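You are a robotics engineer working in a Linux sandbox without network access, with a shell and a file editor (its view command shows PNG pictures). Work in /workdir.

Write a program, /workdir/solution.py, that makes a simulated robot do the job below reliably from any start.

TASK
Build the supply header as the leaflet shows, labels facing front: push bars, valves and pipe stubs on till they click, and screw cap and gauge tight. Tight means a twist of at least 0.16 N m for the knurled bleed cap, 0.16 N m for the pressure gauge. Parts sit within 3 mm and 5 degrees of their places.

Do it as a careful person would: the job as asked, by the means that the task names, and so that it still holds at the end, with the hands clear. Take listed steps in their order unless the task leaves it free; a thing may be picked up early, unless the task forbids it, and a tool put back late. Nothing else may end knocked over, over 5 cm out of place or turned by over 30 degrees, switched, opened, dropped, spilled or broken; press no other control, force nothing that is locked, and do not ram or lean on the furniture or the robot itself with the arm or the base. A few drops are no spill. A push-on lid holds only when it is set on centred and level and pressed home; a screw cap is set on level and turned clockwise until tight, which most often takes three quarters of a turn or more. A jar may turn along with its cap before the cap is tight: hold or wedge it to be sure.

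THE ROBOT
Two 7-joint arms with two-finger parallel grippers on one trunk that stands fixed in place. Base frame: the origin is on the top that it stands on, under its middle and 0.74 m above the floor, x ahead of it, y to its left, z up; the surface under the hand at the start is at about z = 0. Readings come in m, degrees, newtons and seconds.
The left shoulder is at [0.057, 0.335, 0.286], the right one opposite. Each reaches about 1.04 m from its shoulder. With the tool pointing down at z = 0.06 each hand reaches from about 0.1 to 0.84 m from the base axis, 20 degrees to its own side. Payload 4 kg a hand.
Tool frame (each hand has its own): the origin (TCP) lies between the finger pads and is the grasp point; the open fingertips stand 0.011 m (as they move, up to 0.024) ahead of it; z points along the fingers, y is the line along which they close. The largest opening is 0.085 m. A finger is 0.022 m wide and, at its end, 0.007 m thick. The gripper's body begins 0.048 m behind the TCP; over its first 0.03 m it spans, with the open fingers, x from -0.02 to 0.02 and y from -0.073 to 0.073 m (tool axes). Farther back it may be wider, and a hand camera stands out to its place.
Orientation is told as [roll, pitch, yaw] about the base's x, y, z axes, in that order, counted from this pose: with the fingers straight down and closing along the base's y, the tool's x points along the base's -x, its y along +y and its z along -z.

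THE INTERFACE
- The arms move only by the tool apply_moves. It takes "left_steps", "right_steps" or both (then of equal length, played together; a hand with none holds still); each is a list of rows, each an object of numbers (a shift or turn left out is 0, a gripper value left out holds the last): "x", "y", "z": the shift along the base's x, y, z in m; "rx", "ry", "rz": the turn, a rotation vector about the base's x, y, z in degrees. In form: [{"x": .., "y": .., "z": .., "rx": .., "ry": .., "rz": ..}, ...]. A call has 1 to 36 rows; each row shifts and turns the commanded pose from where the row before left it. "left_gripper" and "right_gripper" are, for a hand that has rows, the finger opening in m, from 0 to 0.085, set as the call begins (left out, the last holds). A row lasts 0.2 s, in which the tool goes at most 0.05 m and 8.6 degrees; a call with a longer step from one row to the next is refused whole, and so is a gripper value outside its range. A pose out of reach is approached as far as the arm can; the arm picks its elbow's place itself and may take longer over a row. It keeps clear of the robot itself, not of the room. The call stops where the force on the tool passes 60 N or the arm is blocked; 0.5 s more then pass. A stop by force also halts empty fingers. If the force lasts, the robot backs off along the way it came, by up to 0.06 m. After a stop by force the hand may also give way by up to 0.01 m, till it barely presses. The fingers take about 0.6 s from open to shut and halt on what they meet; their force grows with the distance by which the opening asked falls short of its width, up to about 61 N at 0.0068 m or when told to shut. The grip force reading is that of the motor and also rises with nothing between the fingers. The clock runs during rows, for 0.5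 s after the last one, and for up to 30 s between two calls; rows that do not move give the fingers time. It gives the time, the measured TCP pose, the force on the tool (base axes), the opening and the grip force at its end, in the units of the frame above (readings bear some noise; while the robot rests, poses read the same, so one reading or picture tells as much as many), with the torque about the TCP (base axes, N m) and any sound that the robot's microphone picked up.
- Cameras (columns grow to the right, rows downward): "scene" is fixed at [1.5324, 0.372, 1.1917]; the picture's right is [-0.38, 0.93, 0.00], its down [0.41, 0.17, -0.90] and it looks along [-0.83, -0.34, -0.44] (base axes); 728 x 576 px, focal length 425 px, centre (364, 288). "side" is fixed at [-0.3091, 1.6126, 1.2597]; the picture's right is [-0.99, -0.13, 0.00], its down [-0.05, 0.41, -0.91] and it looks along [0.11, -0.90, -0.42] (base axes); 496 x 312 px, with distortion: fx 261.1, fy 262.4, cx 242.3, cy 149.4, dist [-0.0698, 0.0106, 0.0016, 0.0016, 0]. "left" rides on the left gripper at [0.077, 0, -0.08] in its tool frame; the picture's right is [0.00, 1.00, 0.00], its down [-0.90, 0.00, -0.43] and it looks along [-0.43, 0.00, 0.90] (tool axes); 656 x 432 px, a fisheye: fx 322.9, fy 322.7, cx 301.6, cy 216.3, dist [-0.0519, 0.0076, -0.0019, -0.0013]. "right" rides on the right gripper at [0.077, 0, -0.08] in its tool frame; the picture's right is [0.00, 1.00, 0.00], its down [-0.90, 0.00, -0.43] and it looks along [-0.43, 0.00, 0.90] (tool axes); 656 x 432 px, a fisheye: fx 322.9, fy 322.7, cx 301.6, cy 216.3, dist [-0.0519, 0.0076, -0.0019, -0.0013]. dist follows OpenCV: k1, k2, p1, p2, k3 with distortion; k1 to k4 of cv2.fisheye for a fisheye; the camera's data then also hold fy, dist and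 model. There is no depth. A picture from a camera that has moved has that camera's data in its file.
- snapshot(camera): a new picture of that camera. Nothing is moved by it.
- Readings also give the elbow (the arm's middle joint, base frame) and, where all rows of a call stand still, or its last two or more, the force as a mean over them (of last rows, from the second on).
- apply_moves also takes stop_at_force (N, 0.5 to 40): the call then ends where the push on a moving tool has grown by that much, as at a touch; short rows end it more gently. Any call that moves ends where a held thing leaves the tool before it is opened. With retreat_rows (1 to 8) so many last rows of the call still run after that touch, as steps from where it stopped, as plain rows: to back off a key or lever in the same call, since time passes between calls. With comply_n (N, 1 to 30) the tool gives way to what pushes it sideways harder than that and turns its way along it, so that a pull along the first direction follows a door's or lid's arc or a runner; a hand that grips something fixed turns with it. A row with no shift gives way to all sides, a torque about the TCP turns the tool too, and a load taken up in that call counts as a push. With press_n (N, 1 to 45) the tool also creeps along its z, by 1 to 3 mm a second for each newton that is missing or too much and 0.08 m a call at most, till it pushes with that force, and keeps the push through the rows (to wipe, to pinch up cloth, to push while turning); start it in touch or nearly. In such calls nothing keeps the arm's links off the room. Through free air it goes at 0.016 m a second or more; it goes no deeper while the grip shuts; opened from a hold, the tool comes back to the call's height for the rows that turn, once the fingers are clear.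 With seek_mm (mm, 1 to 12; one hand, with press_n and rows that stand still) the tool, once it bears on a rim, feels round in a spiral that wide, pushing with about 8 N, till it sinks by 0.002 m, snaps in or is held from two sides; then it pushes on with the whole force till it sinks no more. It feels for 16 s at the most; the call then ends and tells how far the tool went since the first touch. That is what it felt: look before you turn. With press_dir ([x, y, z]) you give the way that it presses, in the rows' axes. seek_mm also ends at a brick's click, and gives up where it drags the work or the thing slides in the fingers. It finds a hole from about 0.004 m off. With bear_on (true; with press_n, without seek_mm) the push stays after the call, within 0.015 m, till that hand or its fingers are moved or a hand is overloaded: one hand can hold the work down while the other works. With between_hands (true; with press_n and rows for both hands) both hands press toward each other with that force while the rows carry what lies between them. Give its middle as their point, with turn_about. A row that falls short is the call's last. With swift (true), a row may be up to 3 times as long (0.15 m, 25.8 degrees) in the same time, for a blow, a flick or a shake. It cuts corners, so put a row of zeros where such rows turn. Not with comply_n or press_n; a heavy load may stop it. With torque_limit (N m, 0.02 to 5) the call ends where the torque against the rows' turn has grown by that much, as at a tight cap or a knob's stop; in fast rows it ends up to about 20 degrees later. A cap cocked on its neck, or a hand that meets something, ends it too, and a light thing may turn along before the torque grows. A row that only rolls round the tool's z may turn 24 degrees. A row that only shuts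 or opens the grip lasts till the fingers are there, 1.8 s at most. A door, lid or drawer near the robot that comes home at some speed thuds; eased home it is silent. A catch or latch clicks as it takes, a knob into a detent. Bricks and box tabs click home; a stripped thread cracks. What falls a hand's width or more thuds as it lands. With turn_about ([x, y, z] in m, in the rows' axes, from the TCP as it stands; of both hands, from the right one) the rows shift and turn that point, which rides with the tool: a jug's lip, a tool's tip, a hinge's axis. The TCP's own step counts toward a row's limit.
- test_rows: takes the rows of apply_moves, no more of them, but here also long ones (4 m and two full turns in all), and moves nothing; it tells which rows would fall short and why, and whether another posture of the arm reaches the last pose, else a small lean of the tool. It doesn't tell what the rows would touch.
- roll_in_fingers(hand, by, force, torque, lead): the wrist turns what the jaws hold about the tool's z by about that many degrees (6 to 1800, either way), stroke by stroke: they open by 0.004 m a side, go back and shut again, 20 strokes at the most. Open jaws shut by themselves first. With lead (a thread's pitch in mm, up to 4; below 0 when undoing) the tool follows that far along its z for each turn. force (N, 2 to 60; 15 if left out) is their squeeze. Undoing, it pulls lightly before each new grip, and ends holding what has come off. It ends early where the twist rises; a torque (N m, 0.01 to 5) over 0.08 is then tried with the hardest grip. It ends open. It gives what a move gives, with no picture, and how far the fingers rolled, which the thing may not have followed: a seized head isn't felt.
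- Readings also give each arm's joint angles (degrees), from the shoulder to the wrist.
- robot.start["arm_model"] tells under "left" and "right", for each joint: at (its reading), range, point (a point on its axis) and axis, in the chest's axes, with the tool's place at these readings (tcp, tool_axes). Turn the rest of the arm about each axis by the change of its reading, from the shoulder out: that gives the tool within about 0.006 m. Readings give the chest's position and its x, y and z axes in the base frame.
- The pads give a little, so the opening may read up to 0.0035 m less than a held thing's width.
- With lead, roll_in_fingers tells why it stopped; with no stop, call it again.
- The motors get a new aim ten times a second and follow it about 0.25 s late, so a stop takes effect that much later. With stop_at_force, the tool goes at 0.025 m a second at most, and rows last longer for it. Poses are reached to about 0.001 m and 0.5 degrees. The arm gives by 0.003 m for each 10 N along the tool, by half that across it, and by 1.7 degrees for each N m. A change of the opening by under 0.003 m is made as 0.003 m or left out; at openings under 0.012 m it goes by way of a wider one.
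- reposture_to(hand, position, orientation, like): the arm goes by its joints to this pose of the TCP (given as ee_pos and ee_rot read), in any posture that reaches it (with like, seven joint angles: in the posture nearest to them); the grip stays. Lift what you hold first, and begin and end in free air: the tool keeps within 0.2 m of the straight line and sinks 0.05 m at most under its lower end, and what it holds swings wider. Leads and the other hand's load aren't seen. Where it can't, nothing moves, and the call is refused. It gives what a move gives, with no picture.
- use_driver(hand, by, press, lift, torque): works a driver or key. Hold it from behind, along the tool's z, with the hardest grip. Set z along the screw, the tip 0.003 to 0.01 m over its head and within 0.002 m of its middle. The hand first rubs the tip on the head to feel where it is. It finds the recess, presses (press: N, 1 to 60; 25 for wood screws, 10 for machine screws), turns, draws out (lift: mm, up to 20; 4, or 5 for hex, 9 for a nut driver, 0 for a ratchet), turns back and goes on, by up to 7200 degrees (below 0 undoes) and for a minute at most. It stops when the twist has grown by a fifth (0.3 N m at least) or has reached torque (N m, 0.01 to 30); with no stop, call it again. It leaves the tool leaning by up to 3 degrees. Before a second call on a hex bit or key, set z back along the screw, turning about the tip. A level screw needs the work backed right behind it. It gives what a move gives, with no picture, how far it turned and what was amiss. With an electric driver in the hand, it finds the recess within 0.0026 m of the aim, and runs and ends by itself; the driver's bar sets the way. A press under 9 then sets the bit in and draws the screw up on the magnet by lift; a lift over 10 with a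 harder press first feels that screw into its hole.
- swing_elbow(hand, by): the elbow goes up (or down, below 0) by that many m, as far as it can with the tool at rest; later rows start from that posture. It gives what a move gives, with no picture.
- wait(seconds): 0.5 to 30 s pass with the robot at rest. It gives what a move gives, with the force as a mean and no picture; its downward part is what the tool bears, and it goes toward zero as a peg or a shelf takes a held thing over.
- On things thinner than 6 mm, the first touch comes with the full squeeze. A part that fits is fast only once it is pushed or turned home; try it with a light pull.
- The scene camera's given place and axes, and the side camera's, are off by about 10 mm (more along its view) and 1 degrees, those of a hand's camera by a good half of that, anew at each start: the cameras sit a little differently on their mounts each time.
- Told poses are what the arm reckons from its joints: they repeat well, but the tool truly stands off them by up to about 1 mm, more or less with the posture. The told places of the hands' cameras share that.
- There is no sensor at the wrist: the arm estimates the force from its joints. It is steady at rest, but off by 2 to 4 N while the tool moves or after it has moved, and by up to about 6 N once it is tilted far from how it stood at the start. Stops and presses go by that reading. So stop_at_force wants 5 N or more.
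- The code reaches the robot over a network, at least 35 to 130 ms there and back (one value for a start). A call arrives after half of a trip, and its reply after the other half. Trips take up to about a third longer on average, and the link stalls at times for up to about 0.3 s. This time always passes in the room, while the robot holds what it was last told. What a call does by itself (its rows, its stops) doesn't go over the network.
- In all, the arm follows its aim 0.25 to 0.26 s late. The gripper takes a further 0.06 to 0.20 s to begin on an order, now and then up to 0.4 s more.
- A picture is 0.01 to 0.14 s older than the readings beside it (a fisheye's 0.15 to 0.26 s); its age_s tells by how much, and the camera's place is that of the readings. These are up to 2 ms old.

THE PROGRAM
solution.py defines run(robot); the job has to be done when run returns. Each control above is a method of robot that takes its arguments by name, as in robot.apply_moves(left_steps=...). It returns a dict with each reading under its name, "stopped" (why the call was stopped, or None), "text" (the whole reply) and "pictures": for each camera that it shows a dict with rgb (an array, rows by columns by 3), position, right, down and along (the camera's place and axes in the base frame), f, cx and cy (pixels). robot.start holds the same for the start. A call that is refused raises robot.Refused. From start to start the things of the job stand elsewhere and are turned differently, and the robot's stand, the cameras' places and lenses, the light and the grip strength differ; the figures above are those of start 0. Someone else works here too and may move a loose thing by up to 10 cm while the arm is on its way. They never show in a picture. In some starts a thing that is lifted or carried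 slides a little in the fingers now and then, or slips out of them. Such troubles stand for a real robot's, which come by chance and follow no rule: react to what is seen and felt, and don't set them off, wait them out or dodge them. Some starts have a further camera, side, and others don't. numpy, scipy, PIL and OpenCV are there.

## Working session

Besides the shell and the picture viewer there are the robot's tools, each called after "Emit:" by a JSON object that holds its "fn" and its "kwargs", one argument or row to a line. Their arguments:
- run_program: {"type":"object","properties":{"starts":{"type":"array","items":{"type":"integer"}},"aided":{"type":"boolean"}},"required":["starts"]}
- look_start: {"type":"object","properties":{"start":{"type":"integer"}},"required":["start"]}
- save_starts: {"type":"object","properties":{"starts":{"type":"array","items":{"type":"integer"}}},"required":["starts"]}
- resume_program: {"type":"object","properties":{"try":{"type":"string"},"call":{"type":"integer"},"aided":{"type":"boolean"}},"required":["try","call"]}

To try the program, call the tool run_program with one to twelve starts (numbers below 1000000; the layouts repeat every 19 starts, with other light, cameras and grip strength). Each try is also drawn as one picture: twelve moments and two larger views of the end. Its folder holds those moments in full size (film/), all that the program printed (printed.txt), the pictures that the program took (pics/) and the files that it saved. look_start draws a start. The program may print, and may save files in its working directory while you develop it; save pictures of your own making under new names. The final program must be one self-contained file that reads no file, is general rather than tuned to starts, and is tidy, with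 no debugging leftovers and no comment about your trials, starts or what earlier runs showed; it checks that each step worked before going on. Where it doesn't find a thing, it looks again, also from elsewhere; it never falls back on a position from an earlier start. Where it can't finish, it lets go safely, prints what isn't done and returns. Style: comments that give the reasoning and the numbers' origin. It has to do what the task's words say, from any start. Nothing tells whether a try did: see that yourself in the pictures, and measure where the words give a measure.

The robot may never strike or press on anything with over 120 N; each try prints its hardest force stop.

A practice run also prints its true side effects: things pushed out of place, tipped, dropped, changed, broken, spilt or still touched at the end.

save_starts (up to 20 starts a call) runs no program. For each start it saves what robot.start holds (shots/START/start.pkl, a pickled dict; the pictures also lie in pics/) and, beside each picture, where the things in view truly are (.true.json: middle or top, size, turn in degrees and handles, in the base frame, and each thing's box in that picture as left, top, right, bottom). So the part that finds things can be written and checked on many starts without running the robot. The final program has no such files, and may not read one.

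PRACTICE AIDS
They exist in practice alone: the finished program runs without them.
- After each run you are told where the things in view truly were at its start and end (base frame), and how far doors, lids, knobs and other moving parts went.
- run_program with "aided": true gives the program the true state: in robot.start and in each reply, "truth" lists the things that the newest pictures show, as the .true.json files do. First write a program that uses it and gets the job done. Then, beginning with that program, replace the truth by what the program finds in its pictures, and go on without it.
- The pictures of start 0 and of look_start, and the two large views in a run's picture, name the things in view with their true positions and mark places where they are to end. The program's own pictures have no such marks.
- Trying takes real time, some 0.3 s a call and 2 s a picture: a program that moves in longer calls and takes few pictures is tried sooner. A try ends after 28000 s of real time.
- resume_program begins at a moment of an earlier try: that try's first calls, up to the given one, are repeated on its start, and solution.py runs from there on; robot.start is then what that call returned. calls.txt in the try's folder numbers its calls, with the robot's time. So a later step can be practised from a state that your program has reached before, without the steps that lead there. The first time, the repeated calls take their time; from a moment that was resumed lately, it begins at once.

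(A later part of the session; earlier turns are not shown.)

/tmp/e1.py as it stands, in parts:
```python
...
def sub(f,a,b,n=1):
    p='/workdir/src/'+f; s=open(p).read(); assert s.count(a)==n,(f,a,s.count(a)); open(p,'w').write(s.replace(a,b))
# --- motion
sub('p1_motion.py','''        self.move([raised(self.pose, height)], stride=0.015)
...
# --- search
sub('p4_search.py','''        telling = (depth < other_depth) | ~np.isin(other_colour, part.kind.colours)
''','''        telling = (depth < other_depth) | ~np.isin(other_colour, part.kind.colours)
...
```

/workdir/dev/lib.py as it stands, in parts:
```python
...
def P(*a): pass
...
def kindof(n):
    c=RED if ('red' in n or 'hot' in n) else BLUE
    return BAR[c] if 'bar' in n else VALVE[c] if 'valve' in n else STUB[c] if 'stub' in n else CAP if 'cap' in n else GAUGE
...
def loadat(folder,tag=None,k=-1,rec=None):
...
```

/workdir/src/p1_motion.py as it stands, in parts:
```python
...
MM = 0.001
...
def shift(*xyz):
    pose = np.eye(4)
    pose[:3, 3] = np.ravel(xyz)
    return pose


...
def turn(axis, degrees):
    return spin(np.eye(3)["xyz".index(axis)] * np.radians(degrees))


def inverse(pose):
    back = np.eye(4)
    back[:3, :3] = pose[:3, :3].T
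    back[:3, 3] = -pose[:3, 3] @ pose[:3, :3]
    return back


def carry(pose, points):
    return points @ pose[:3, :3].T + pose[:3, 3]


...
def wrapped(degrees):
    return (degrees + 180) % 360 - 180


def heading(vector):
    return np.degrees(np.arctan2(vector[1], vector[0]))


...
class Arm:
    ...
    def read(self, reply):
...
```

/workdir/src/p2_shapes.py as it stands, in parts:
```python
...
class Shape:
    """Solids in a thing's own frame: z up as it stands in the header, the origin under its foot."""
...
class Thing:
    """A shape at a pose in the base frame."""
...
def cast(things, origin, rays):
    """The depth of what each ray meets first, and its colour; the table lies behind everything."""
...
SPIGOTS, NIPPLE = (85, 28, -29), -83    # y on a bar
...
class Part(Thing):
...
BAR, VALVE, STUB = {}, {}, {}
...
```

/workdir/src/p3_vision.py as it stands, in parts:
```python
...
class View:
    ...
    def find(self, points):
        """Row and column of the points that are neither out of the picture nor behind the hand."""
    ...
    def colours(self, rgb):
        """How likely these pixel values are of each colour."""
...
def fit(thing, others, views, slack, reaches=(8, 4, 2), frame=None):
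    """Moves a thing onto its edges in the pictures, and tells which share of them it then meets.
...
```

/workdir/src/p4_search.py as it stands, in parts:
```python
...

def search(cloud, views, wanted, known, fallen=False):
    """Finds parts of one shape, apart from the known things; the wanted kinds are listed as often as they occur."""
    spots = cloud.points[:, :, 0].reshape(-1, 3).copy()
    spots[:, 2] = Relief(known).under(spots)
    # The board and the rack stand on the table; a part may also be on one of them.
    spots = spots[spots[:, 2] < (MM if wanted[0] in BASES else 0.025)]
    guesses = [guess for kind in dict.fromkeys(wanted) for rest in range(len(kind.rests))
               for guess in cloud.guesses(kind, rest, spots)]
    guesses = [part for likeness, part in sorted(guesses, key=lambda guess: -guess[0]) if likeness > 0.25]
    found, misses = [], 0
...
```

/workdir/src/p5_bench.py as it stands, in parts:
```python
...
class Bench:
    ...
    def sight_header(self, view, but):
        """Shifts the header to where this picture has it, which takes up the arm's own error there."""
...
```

```bash
cd /workdir; for s in 173 179; do echo == $s; n=$(grep -n -m1 "hardest at" runs/018_start$s/trace.txt | cut -d: -f1); sed -n "$((n-2)),$((n+1))p" runs/018_start$s/trace.txt | sed 's/left joints allow[^|]*|//; s/right joints allow[^|]*|//; s/head pan[^|]*|\?//' | cut -c1-400; done; echo; grep -v -E "^ *[0-9.]+      ?+[a-z]" runs/018_start183/log.txt | awk '$1>400 && $1<1170' | grep -v -E "header|above|touch|ends" | cut -c1-190
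```

```text
== 173
330 732.2 apply_moves lx1[0.0, 0.0, 0.0, 0.8, 0.8, 0.3] -> p[223.3, 428.2, 110.8] r[-0.3, 15.1, -17.1] F[4.5, -1.1, -4.9] T[-0.17, 0.3, 0.14] w0.0247  
331 734.4 apply_moves lx8[0.0, 0.0, 0.0, 0.0, 0.0, 0.0] press_n=32 press_dir=[0, 0, -1] -> p[223.7, 427.9, 103.8] r[-0.4, 15.4, -17.1] F[1.15, -1.71, 23.06] T[-0.2, 0.34, 0.19] w0.0247  
332 735.4 apply_moves lx8[0.0, 0.0, 0.0, 0.0, 0.0, 0.0] press_n=40 press_dir=[0, 0, -1] -> p[223.5, 427.9, 100.1] r[-0.1, 15.4, -17.1] F[0.72, -2.15, 26.57] T[-0.2, 0.06, 0.06] w0.0247   heard: snap | stops so far: 1, the hardest at 60 N | stopped in row 3 (left hand): the force on the tool passed its limit at 60 N (the readings are from after the stop); the commanded pose is now the measured one
333 736.4 apply_moves lx1[0.0, 0.0, 0.0, 0.0, 0.0, 0.0] left_gripper=0.039 -> p[223.5, 428.0, 100.0] r[-0.1, 15.4, -17.1] F[0.73, 1.62, -0.67] T[-0.16, 0.08, 0.07] w0.0387   stops so far: 1, the hardest at 60 N
== 179
138 391.7 snapshot camera=left ->  
139 395.8 apply_moves lx17[0.8, 0.7, -80.4, 0.1, -0.0, -1.0] stop_at_force=10 -> p[338.4, 359.5, 41.9] r[0.1, -0.2, -24.1] F[-1.2, -0.7, 0.2] T[0.07, -0.19, 0.18] w0.0381 left joints allow a turn about the tool's z of: [40.0, -360.0]
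140 396.8 apply_moves lx1[0.0, 0.0, 0.0, 0.0, 0.0, 0.0] left_gripper=0.0 -> p[338.7, 359.8, 43.4] r[0.1, -0.2, -24.1] F[-1.52, -0.42, 3.11] T[-0.01, -0.25, -0.06] w0.025  stops so far: 1, the hardest at 60 N | stopped in row 1 (left hand): the force on the tool passed its limit at 60 N (the readings are from after the stop); the commanded pose is now the measured one
141 397.9 apply_moves lx2[0.0, 0.0, 30.0, 0.0, 0.0, 0.0] -> p[338.5, 359.4, 73.5] r[0.1, -0.2, -24.1] F[-0.2, 0.0, -2.0] T[-0.07, -0.02, -0.14] w0.025  stops so far: 1, the hardest at 60 N

 408.3   locate 0.82 0.93 (-1.1 -0.6 0.0|-0.0 -0.0 -0.3) true(0.1 -0.5 -0.0|yaw 0.7 tilt 0/0)
 413.5   grip (-0.1 0.4 1.9|0.1 0.0 -0.2) -0.9
 418.9   hand col 0.31 loose 0.06 (0.2 0.0 2.7|-0.0 8.0 0.0) true(13.8 2.5 -29.2|yaw 0.0 tilt 14/0)
 439.7   SEEK (7.5 4.4 32.9|-0.2 -2.1 2.4) [ 1.98 -0.23  7.4 ]
 439.7 TROUBLE the red valve does not go in
 454.6   hand col 0.21 loose 0.15 (0.7 0.0 0.8|-0.0 22.4 0.0) true(10.0 -7.0 -25.6|yaw 18.7 tilt 4/0)
 457.6   down (0.8 0.1 7.8|-0.5 -0.6 -0.2) [-0.8 -0.8  1.4]
 542.0   perched? red valve 0.1 0.38
 542.0 survey 13 [('red valve', [0.314, 0.473, 0.012]), ('blue valve', [0.112, 0.465, 0.012])]
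 542.0 red valve left cost 4.1 from [0.325, 0.6, 0.027] lean 0/0 yaw 12/17 w 27 tip 17 seat
 582.0   locate 0.87 0.93 (-0.2 -0.4 -0.0|0.0 0.0 -1.8) true(-1.3 -0.8 0.0|yaw -0.6 tilt 0/0)
 587.4   grip (0.6 0.5 2.1|0.0 -0.2 0.0) -2.2
 592.9   hand col 0.92 loose 0.56 (-0.1 0.9 -0.8|0.1 -0.2 0.7) true(-0.6 0.0 0.1|yaw -0.2 tilt 0/0)
 598.9   press 32 False (0.5 -0.7 3.9|-0.4 0.2 0.2) [-3.95 -2.87 22.6 ]
 601.1   press 40 True (0.2 -0.9 -0.1|-0.2 0.1 0.2) [-5.43 -3.99 36.13]
 607.6   inspect 0.93 0.0 true(-0.6 -1.2 -0.6|yaw 0.0 tilt 0/0)
 607.6   yaw -0.8 true(-0.6 -1.2 -0.6|yaw 0.0 tilt 0/0)
 607.6 red valve left cost 4.4 from [0.291, 0.546, 0.027] lean 0/0 yaw 173/163 w 27 tip 17 seat
 616.3   locate 0.8 0.88 (-0.5 -0.5 0.0|0.0 -0.0 0.2) true(-0.1 -0.5 -0.0|yaw -0.1 tilt 0/0)
 621.7   grip (0.8 0.2 0.2|-0.1 0.2 0.2) -1.0
 626.6   hand col 0.94 loose 0.61 (-0.1 -0.1 1.8|0.1 1.1 -0.0) true(-0.5 0.2 -2.3|yaw 0.4 tilt 1/0)
 632.6   press 32 True (-0.0 -0.1 1.7|-0.1 0.4 0.3) [-3.72 -1.37 20.88]
 642.4   inspect 0.89 -0.1 true(-0.8 -0.7 -0.4|yaw 0.1 tilt 0/0)
 642.4   yaw 0.9 true(-0.8 -0.7 -0.4|yaw 0.1 tilt 0/0)
 642.4 red valve left cost 16.0 from [0.314, 0.473, 0.012] lean 45/45 yaw -58/142 w 36 tip 29 to [0.37, 0.52, 0.0] up 1
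 663.8   locate 0.72 0.9 (-1.4 0.9 -0.1|-0.0 -0.0 -0.1) true(0.6 -2.3 0.2|yaw 0.0 tilt 91/90)
 669.0   grip (-0.1 1.2 0.2|0.0 0.1 -0.1) 0.7
 679.2   hand col 0.91 loose 0.53 (-0.1 0.4 -0.3|0.0 0.5 0.8) true(0.1 -0.2 -2.3|yaw 5.8 tilt 1/0)
 681.9   down (0.1 0.2 2.4|-0.0 0.0 -0.2) [ 1.  -1.1  2.7]
 684.7 red valve left cost 3.0 from [0.37, 0.521, 0.027] lean 0/0 yaw -167/-17 w 27 tip 17 seat
 690.5   locate 0.88 0.89 (0.6 0.1 0.0|0.0 -0.0 4.6) true(-0.4 -0.1 -0.0|yaw 0.5 tilt 0/0)
 696.7   grip (0.5 -0.0 0.5|-0.1 0.2 -0.0) -0.5
 700.3 TROUBLE left arm: stopped in row 10 (left hand): the held thing left the tool; the commanded pose is now the measured one
 768.9   perched? red valve 0.11 0.39
 768.9 survey 11 [('red valve', [0.29, 0.477, 0.012]), ('blue valve', [0.112, 0.465, 0.012])]
 768.9 red valve left cost 20.6 from [0.29, 0.477, 0.012] lean 45/45 yaw 144/-38 w 36 tip 29 to [0.41, 0.46, 0.0] up 1
 820.2   locate 0.81 0.91 (-1.2 0.5 -0.2|0.0 0.0 0.3) true(0.1 -1.8 0.5|yaw 0.0 tilt 91/90)
 825.3   grip (0.5 -0.7 1.0|0.4 0.6 -0.4) 0.3
 836.9   hand col 0.84 loose 0.70 (1.0 0.1 1.5|-0.0 4.2 0.7) true(-1.3 0.3 -2.0|yaw -0.2 tilt 2/0)
 839.5   down (-0.3 0.7 2.4|-0.0 0.0 0.1) [0.7 0.9 4.3]
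 842.3 red valve left cost 3.0 from [0.41, 0.461, 0.027] lean 0/0 yaw -165/-17 w 27 tip 17 seat
 866.5   locate 0.78 0.92 (-1.6 1.5 -0.0|0.0 -0.0 -0.1) true(-0.4 -0.4 0.0|yaw -0.0 tilt 0/0)
 872.7   grip (0.6 0.5 -0.2|0.1 -0.2 0.2) -1.0
 880.4   hand col 0.40 loose 0.09 (-0.1 0.1 4.1|-0.0 5.4 0.3) true(-1.0 -0.9 -29.5|yaw -0.4 tilt 2/0)
 892.1   SEEK (1.7 -2.6 32.8|0.9 0.0 -0.3) [-1.54 -0.17  7.89]
 892.1 TROUBLE the red valve does not go in
 910.1   hand col 0.45 loose 0.14 (-0.1 0.1 1.8|0.0 3.6 0.4) true(-0.8 0.3 -29.1|yaw 0.8 tilt 2/0)
 912.5   ASIDE the red valve met something as it was put down
 917.7   hand col 0.65 loose 0.26 (-0.1 0.0 2.5|0.1 2.1 0.4) true(-1.2 -0.9 -16.4|yaw 1.2 tilt 1/0)
 920.0   ASIDE the red valve met something as it was put down
 925.8   ASIDE left arm: stopped in row 16 (left hand): the held thing left the tool; the commanded pose is now the measured one
1001.2   perched? red valve 0.09 0.37
1001.2 survey 11 [('red valve', [0.403, 0.14, 0.012]), ('blue valve', [0.112, 0.465, 0.012])]
1001.2 red valve right cost 15.8 from [0.403, 0.14, 0.012] lean 30/60 yaw 28/172 w 36 tip 28 to [0.43, 0.1, 0.0] up 1
1037.6 TROUBLE right arm: no way to [0.392 0.134 0.108]
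1117.0   perched? red valve 0.13 0.41
1117.0 survey 11 [('red valve', [0.403, 0.14, 0.012]), ('blue valve', [0.112, 0.465, 0.012])]
1117.0 red valve left cost 15.7 from [0.403, 0.14, 0.012] lean 30/60 yaw 28/82 w 36 tip 28 to [0.37, 0.04, 0.0] up 1
1151.7   locate 0.82 0.94 (-1.7 -1.1 0.0|0.0 -0.0 -0.1) true(1.4 0.0 0.1|yaw 0.0 tilt 91/90)
1157.2   grip (-0.0 -0.2 -0.0|0.0 0.1 0.1) 0.3
1162.6 TROUBLE left arm: stopped in row 19 (left hand): the held thing left the tool; the commanded pose is now the measured one
```

```bash
cd /workdir; python3 - <<'EOF'
import glob,re
import numpy as np
rows=[];good=[]
for f in sorted(glob.glob('runs/01[5-8]_*/log.txt')):
    cur=''
    for l in open(f):
        m=re.match(r' *[\d.]+ ((?:red|blue|bleed) \w+|gauge) (left|right) cost.*lean (\S+).* w (\d+) tip (\S+) (\w+)',l)
        if m: cur=m.group(1)+' lean '+m.group(3)+' tip '+m.group(5)+' '+m.group(6)
        m=re.match(r' *([\d.]+) +hand col ([\d.]+) loose ([\d.]+) (\(.*?\)) true\((\S+) (\S+) (\S+)\|yaw (\S+) tilt (\S+)\)',l)
        if m:
            e=np.array([float(m.group(i)) for i in(5,6,7)])
            if np.linalg.norm(e)>4.5 or float(m.group(2))<.65: print(f[5:17],m.group(1),cur,'col',m.group(2),'e',m.group(3),m.group(4),e,m.group(8),m.group(9))
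            else: good.append((cur.split(' lean')[0].split()[-1],float(m.group(2)),float(m.group(3))))
for k in set(g[0] for g in good):
    a=np.array([g[1:] for g in good if g[0]==k]); print(k,len(a),np.percentile(a[:,0],[0,2,10,50]).round(2),np.percentile(a[:,1],[0,2,10,50]).round(2))
EOF
```

```text
016_start133 169.4 gauge lean 0/0 tip 13 seat col 0.37 e 0.71 (-0.0 0.2 0.0|0.0 -0.3 0.0) [-1.6  0.8 -0.1] 0.0 0/0
016_start135 371.9 gauge lean 0/0 tip 13 seat col 0.29 e 0.53 (-0.0 0.7 -2.1|0.1 1.9 -0.0) [-0.  -0.1  0.4] 0.0 1/0
016_start136 174.0 gauge lean 0/0 tip 13 seat col 0.43 e 0.79 (0.1 0.3 0.1|0.0 -0.4 0.0) [0.1 0.  0.7] 0.0 0/0
016_start140 171.3 gauge lean 0/0 tip 13 seat col 0.38 e 0.78 (-0.0 0.0 0.2|0.0 0.5 -0.0) [ 0.4  0.3 -0.1] 0.0 0/0
016_start141 185.8 gauge lean 0/0 tip 13 seat col 0.62 e 0.69 (-0.0 0.6 -0.1|0.1 0.3 0.0) [-0.3 -0.8  0.1] 0.0 0/0
016_start143 333.4 gauge lean 0/0 tip 13 seat col 0.45 e 0.76 (0.1 -0.0 0.2|0.0 -0.0 0.0) [-0.6  0.6 -0.2] 0.0 0/0
016_start145 174.5 gauge lean 0/0 tip 13 seat col 0.39 e 0.73 (-0.2 0.6 -0.1|0.0 0.5 -0.0) [ 0.6 -0.7  0.2] 0.0 0/0
016_start146 174.6 gauge lean 0/0 tip 13 seat col 0.40 e 0.70 (-0.1 0.2 0.6|0.0 -0.0 0.0) [-0.5 -0.4  0.1] 0.0 0/0
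016_start147 300.7 gauge lean 0/0 tip 13 seat col 0.48 e 0.68 (0.1 0.4 -1.0|0.0 4.1 -0.0) [ 0.5 -0.3  0.4] 0.0 0/0
016_start148 324.9 gauge lean 0/0 tip 13 seat col 0.36 e 0.78 (-0.0 0.5 -0.2|0.0 1.3 -0.0) [0.2 0.7 0.2] 0.0 1/0
016_start150 368.6 gauge lean 0/0 tip 13 seat col 0.25 e 0.63 (0.0 -0.3 0.3|-0.0 -0.9 -0.0) [-1.2  0.7 -0.1] 0.0 0/0
016_start151 174.1 gauge lean 0/0 tip 13 seat col 0.62 e 0.73 (-0.0 0.4 -0.2|-0.0 1.6 -0.0) [ 0.5 -0.4  0.5] 0.0 1/0
017_start134 715.4 gauge lean 0/0 tip 13 seat col 0.49 e 0.70 (-0.0 0.4 0.2|0.0 0.2 0.0) [ 0.  -0.  -0.4] 0.0 0/0
017_start137 106.7 red bar lean 15/15 tip 6 seat col 0.62 e 0.57 (0.1 1.0 -0.2|0.2 -0.0 -0.2) [-0.1 -1.4 -0.5] 0.3 0/0
017_start138 169.3 gauge lean 0/0 tip 13 seat col 0.40 e 0.63 (-0.0 0.6 -0.4|0.0 3.0 -0.0) [ 0.5 -0.3  0.8] 0.0 0/0
017_start139 573.1 gauge lean 0/0 tip 13 seat col 0.39 e 0.73 (-0.2 -0.0 0.0|0.0 0.0 0.1) [ 0.6  0.3 -0.7] 0.0 1/1
017_start142 355.2 gauge lean 0/0 tip 13 seat col 0.39 e 0.77 (-0.0 0.3 -0.9|0.0 0.7 0.1) [-0.3  0.3  0.4] 0.0 0/0
017_start142 1328.1 red stub lean 45/45 tip 44 to col 0.63 e 0.53 (0.2 0.4 -0.8|-0.0 0.8 0.7) [ 0.1 -0.1 -0. ] 0.0 1/0
017_start144 762.5 gauge lean 0/0 tip 13 seat col 0.42 e 0.77 (-0.2 0.9 -0.6|0.0 -0.4 -0.3) [ 0.6  1.1 -0.6] 0.0 0/0
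017_start149 358.7 gauge lean 0/0 tip 13 seat col 0.56 e 0.70 (-0.1 0.2 -0.5|0.1 -0.1 0.0) [0.8 0.  0.6] 0.0 1/0
017_start149 1891.9 red stub lean 45/45 tip 44 to col 0.59 e 0.71 (0.1 0.2 -2.3|0.1 0.6 1.2) [-0.2  0.4 -0.1] 0.0 1/0
017_start152 107.7 red bar lean 15/15 tip 6 seat col 0.57 e 0.52 (0.1 0.0 -0.5|-0.0 0.1 -0.2) [ 0.5 -0.8 -0.4] 0.5 0/0
017_start152 174.2 gauge lean 0/0 tip 13 seat col 0.43 e 0.69 (-0.1 0.6 -0.3|0.0 1.1 -0.1) [ 0.1  0.6 -0. ] 0.0 0/0
017_start155 105.4 red bar lean 15/15 tip 6 seat col 0.59 e 0.50 (0.3 0.9 0.0|0.2 -0.7 0.1) [-0.3 -0.5 -0.3] -0.1 0/0
017_start155 673.7 gauge lean 0/0 tip 13 seat col 0.32 e 0.64 (0.0 0.2 -0.6|0.0 0.4 -0.0) [-0.2  0.6  0.7] 0.0 0/0
017_start167 881.6 gauge lean 0/0 tip 13 seat col 0.48 e 0.75 (-0.1 0.2 -0.3|-0.0 0.1 0.1) [ 0.5  0.4 -0. ] 0.0 0/0
018_start171 146.0 blue bar lean 0/0 tip 3 seat col 0.73 e 0.75 (-0.1 -0.6 6.1|-0.1 0.1 0.2) [ 0.1  0.4 -6.5] 0.1 0/0
018_start171 190.6 gauge lean 0/0 tip 13 seat col 0.30 e 0.67 (-0.1 -0.2 -0.4|-0.0 0.7 0.0) [0.2 0.4 0. ] 0.0 0/0
018_start173 227.2 gauge lean 0/0 tip 13 seat col 0.34 e 0.73 (-0.0 0.2 -1.1|0.0 0.0 -0.0) [ 1.   0.2 -0.2] 0.0 0/0
018_start174 300.1 gauge lean 0/0 tip 13 seat col 0.28 e 0.78 (-0.0 -0.0 -0.2|-0.0 2.8 0.0) [ 0.   0.1 -0.4] 0.0 0/0
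018_start177 849.9 blue valve lean 30/30 tip 20 seat col 0.31 e 0.37 (0.0 0.0 -0.1|-0.0 -1.8 0.0) [-0.5 -0.   0.8] -1.7 0/0
018_start178 105.7 red bar lean 15/15 tip 6 seat col 0.63 e 0.61 (0.2 -0.1 -0.3|-0.0 0.2 -0.1) [-0.3  0.8  0.1] 0.1 0/0
018_start178 173.4 gauge lean 0/0 tip 13 seat col 0.38 e 0.73 (-0.0 0.5 -0.6|0.0 0.3 0.0) [ 0.1  0.  -0.4] 0.0 0/0
018_start179 173.8 gauge lean 0/0 tip 13 seat col 0.39 e 0.34 (0.1 0.7 -1.0|0.1 0.7 -0.1) [ 0.2 -0.1  0. ] 0.0 0/0
018_start180 112.3 red bar lean 0/0 tip 3 seat col 0.38 e 0.22 (-0.1 0.2 -0.1|0.1 0.5 0.2) [ -0.8 -31.    0.5] -0.1 0/0
018_start180 326.2 gauge lean 0/0 tip 13 seat col 0.45 e 0.72 (0.0 0.3 -0.3|0.1 1.2 0.0) [-0.2 -0.1 -0.1] 0.0 1/0
018_start181 210.8 gauge lean 0/0 tip 13 seat col 0.42 e 0.47 (-0.4 0.4 -1.2|0.0 -0.1 0.1) [-0.2 -0.2  0.3] 0.0 0/0
018_start182 235.3 gauge lean 0/0 tip 13 seat col 0.36 e 0.67 (-0.4 0.5 -1.0|-0.0 -0.3 0.0) [ 0.4 -0.3 -0.1] 0.0 0/0
018_start183 178.8 gauge lean 0/0 tip 13 seat col 0.47 e 0.70 (-0.0 0.2 0.1|0.0 1.2 -0.0) [-0.2 -0.2 -0.1] 0.0 0/0
018_start183 418.9 red valve lean 0/0 tip 17 seat col 0.31 e 0.06 (0.2 0.0 2.7|-0.0 8.0 0.0) [ 13.8   2.5 -29.2] 0.0 14/0
018_start183 454.6 red valve lean 0/0 tip 17 seat col 0.21 e 0.15 (0.7 0.0 0.8|-0.0 22.4 0.0) [ 10.   -7.  -25.6] 18.7 4/0
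018_start183 880.4 red valve lean 0/0 tip 17 seat col 0.40 e 0.09 (-0.1 0.1 4.1|-0.0 5.4 0.3) [ -1.   -0.9 -29.5] -0.4 2/0
018_start183 910.1 red valve lean 0/0 tip 17 seat col 0.45 e 0.14 (-0.1 0.1 1.8|0.0 3.6 0.4) [ -0.8   0.3 -29.1] 0.8 2/0
018_start183 917.7 red valve lean 0/0 tip 17 seat col 0.65 e 0.26 (-0.1 0.0 2.5|0.1 2.1 0.4) [ -1.2  -0.9 -16.4] 1.2 1/0
018_start184 103.8 red bar lean 15/15 tip 6 seat col 0.64 e 0.55 (0.1 0.2 -0.6|0.0 0.2 0.0) [ 0.6 -1.8 -0.4] -0.2 0/0
018_start184 167.6 gauge lean 0/0 tip 13 seat col 0.46 e 0.71 (0.1 0.6 0.6|0.1 -0.0 -0.1) [0.6 1.  0.1] 0.0 0/0
gauge 11 [0.66 0.66 0.68 0.87] [0.56 0.57 0.59 0.67]
valve 270 [0.74 0.82 0.88 0.93] [0.45 0.52 0.59 0.72]
stub 186 [0.71 0.81 0.92 0.95] [0.34 0.41 0.48 0.61]
cap 46 [0.87 0.88 0.9  0.96] [0.35 0.39 0.45 0.68]
bar 76 [0.67 0.68 0.78 0.84] [0.25 0.3  0.5  0.67]
```

```bash
cd /workdir; export OMP_NUM_THREADS=1 OPENBLAS_NUM_THREADS=1; cat > /tmp/e22.py <<'EOF'
exec(open('/tmp/e1.py').read().split('# --- motion')[0])
sub('p4_search.py','''def search(cloud, views, wanted, known, fallen=False):
''','''def handle_turn(valve, others, views):
    """How far to turn a valve about its axis to have its handle where the pictures show it.

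    A fit of edges finds the handle only from some 15 degrees off, so here it is tried all round. A place
    gains where the handle's colour shows and loses where it doesn't; a hidden one does neither.
    """
    *body, _, handle = valve.shape.solids
    things, yaws = others + [Thing(Shape(body), valve.pose)], np.arange(-180, 180, 5)
    inside = handle.middle + 0.7 * (handle.points - handle.middle)
    points = np.array([carry(valve.pose @ turn("z", yaw), inside) for yaw in yaws])
    scores = -np.minimum(np.abs(yaws), 30) / 300     # it stays as it is, unless something speaks against that
    for view in views:
        (seen, where), eye, votes = view.find(points), view.pose[:3, 3], np.zeros(points.shape[:2])
        distance = np.linalg.norm(points[seen] - eye, axis=1)
        depth, colour = cast(things, eye, (points[seen] - eye) / distance[:, None])
        shown = view.colours(view.image[where])[:, handle.colour]
        votes[seen] = (shown - 0.35) * ((depth > distance) & (colour != handle.colour))
        scores += votes.mean(axis=1)
    P(HANDLE.append(scores))
    return yaws[np.argmax(scores - np.abs(yaws) * 1e-5)]


def search(cloud, views, wanted, known, fallen=False):
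''')
EOF
python3 /tmp/e22.py; cat > /tmp/w2.py <<'EOF'
exec(open('/workdir/dev/lib.py').read())
HANDLE=[]
def tr(v,p):
    c=[t for t in v.truth if kindof(t['name']) is p.kind]; t=min(c,key=lambda t:np.linalg.norm(p.middle-t['centre'])) if c else None
    return None if t is None or t['tilt']>5 or np.linalg.norm(p.middle-t['centre'])>.012 else wrapped(t['yaw']+90-heading(p.pose[:3,0]))
out={'take':[],'inspect':[],'stub':[]}
rng=np.random.default_rng(0)
for f in sys.argv[1:]:
    for B,v,p,e in loadat(f,None,None):
        tag=e['tag']
        if tag not in('take','inspect'): continue
        if tag=='inspect' and p.kind in STUB.values():
            p=min(B.fitted,key=lambda q:np.linalg.norm((q.pose-p.pose)[:2,3])+(q.kind not in VALVE.values())); tag='stub'
        if p.kind not in VALVE.values() or p.pose[2,2]<.9: continue
        t=tr(v,p)
        if t is None: continue
        o=B.things(but=p); t0=time.time(); y=handle_turn(p,o,[v]); s=HANDLE[-1] if HANDLE else 0
        k=rng.choice([-1,1])*rng.uniform(20,180); q=Part(p.kind,p.pose@turn('z',k)); y2=handle_turn(q,o,[v])
        out[tag].append((t,y-t,wrapped(k+y2-t),s.max(),time.time()-t0))
        if abs(y-t)>12 or (abs(wrapped(k+y2-t))>12 and tag!='take'): print(f[5:],tag,round(e['reply']['time']),'true',round(t),'found',y,'perturbed err',round(wrapped(k+y2-t)),'score',s.max().round(2),flush=True)
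for k,a in out.items():
    a=np.array(a); print(k,len(a),'err',np.percentile(abs(a[:,1]),[50,90,100]).round(),'pert',np.percentile(abs(a[:,2]),[50,75,90,100]).round(),'score',np.percentile(a[:,3],[0,10,50]).round(2),'t',a[:,4].mean().round(2))
EOF
python3 /tmp/w2.py runs/018_start17* > /tmp/o1.txt 2>&1 & python3 /tmp/w2.py runs/018_start18* runs/016_start14[5-8] > /tmp/o2.txt 2>&1; wait; cat /tmp/o1.txt /tmp/o2.txt
```

```text
018_start177 take 554 true -1 found -20 perturbed err -17 score 0.55
take 43 err [ 1.  3. 19.] pert [ 3. 13. 33. 42.] score [0.   0.   0.65] t 0.03
inspect 46 err [1. 2. 5.] pert [ 2.  3.  4. 10.] score [0.43 0.5  0.61] t 0.05
stub 42 err [1. 4. 9.] pert [2. 4. 6. 8.] score [0.45 0.48 0.54] t 0.05
018_start181 take 696 true -42 found 0 perturbed err -8 score 0.0
take 55 err [ 1.  3. 42.] pert [ 2.  6. 13. 52.] score [0.   0.   0.65] t 0.03
inspect 57 err [1. 4. 5.] pert [2. 3. 5. 7.] score [0.41 0.47 0.56] t 0.05
stub 57 err [1. 5. 9.] pert [3. 4. 6. 8.] score [0.43 0.47 0.52] t 0.06
```

```bash
cd /workdir; export OMP_NUM_THREADS=1 OPENBLAS_NUM_THREADS=1; cat > /tmp/w3.py <<'EOF'
exec(open('/workdir/dev/lib.py').read())
HANDLE=[]
def fmt(*a): return ''
VAR=[((.2,.2,4,0,0,8),(10,5,2)),((.5,.5,4,0,0,8),(10,5,2)),((1.5,1.5,4,0,0,8),(10,5,2)),((.5,.5,2,1.5,1.5,8),(10,5,2,2)),((1.5,1.5,2,1.5,1.5,8),(10,5,2,2)),((.5,1.5,1,0,0,8),(10,5,2,2)),((.5,1.5,1,0,0,8),(10,5,3,3))]
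out=[]
for f in sys.argv[2:]:
    for B,v,p,e in loadat(f,'inspect',None):
        if p.kind not in [*VALVE.values(),*STUB.values()]: continue
        B.sight_header(v,p); q=p
        if p.kind in STUB.values():
            q=min(B.fitted,key=lambda q:np.linalg.norm((q.pose-p.pose)[:2,3])+(q.kind not in VALVE.values())); p.pose=q.pose@shift(0,0,.0346)
        else:
            bar=[b for b in B.fitted if b.kind is BAR[p.kind.marks[0]]][0]
            p.pose=min((bar.pose@shift(0,y*MM,.031) for y in SPIGOTS),key=lambda s:np.linalg.norm(s-p.pose))
        c=[t for t in v.truth if kindof(t['name']) is q.kind]; t=min(c,key=lambda t:np.linalg.norm(q.middle-t['centre']))
        t=wrapped(t['yaw']+90-heading(q.pose[:3,0]))
        if abs(t)>10: continue
        r=[]
        for s,re in VAR:
            o=Part(q.kind,q.pose); fit(o,B.things(but=q),[v],s,re,q.pose); r.append(heading((inverse(q.pose)@o.pose)[:3,0])-t)
        out.append([int(f[-3:]),q is p,t]+r)
pickle.dump(out,open(sys.argv[1],'wb'))
EOF
python3 /tmp/w3.py /tmp/o1.pkl runs/018_start17* runs/016_start13* & python3 /tmp/w3.py /tmp/o2.pkl runs/018_start18* runs/016_start1[45]*; wait; python3 - <<'EOF'
import pickle,numpy as np
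a=np.array(pickle.load(open('/tmp/o1.pkl','rb'))+pickle.load(open('/tmp/o2.pkl','rb')),float)
for k in(1,0):
    b=a[a[:,1]==k][:,3:]; print(len(b),'mean',b.mean(0).round(2),'\n rms',np.sqrt((b**2).mean(0)).round(2),'\n p95',np.percentile(abs(b),95,axis=0).round(1),'\n max',abs(b).max(0).round(1))
EOF
```

```text
155 mean [-0.1   0.    0.06 -0.06 -0.01  0.03  0.  ] 
 rms [0.87 0.91 0.95 0.95 0.92 0.93 0.9 ] 
 p95 [1.7 1.7 1.8 1.8 1.8 1.7 1.8] 
 max [2.8 3.5 4.7 3.6 3.4 3.8 4. ]
145 mean [0.17 0.25 0.25 0.09 0.1  0.23 0.21] 
 rms [1.13 1.24 1.27 1.19 1.24 1.29 1.3 ] 
 p95 [2.4 2.7 2.8 2.3 2.2 2.8 2.8] 
 max [4.4 4.5 4.4 4.5 4.4 4.4 4.4]
```

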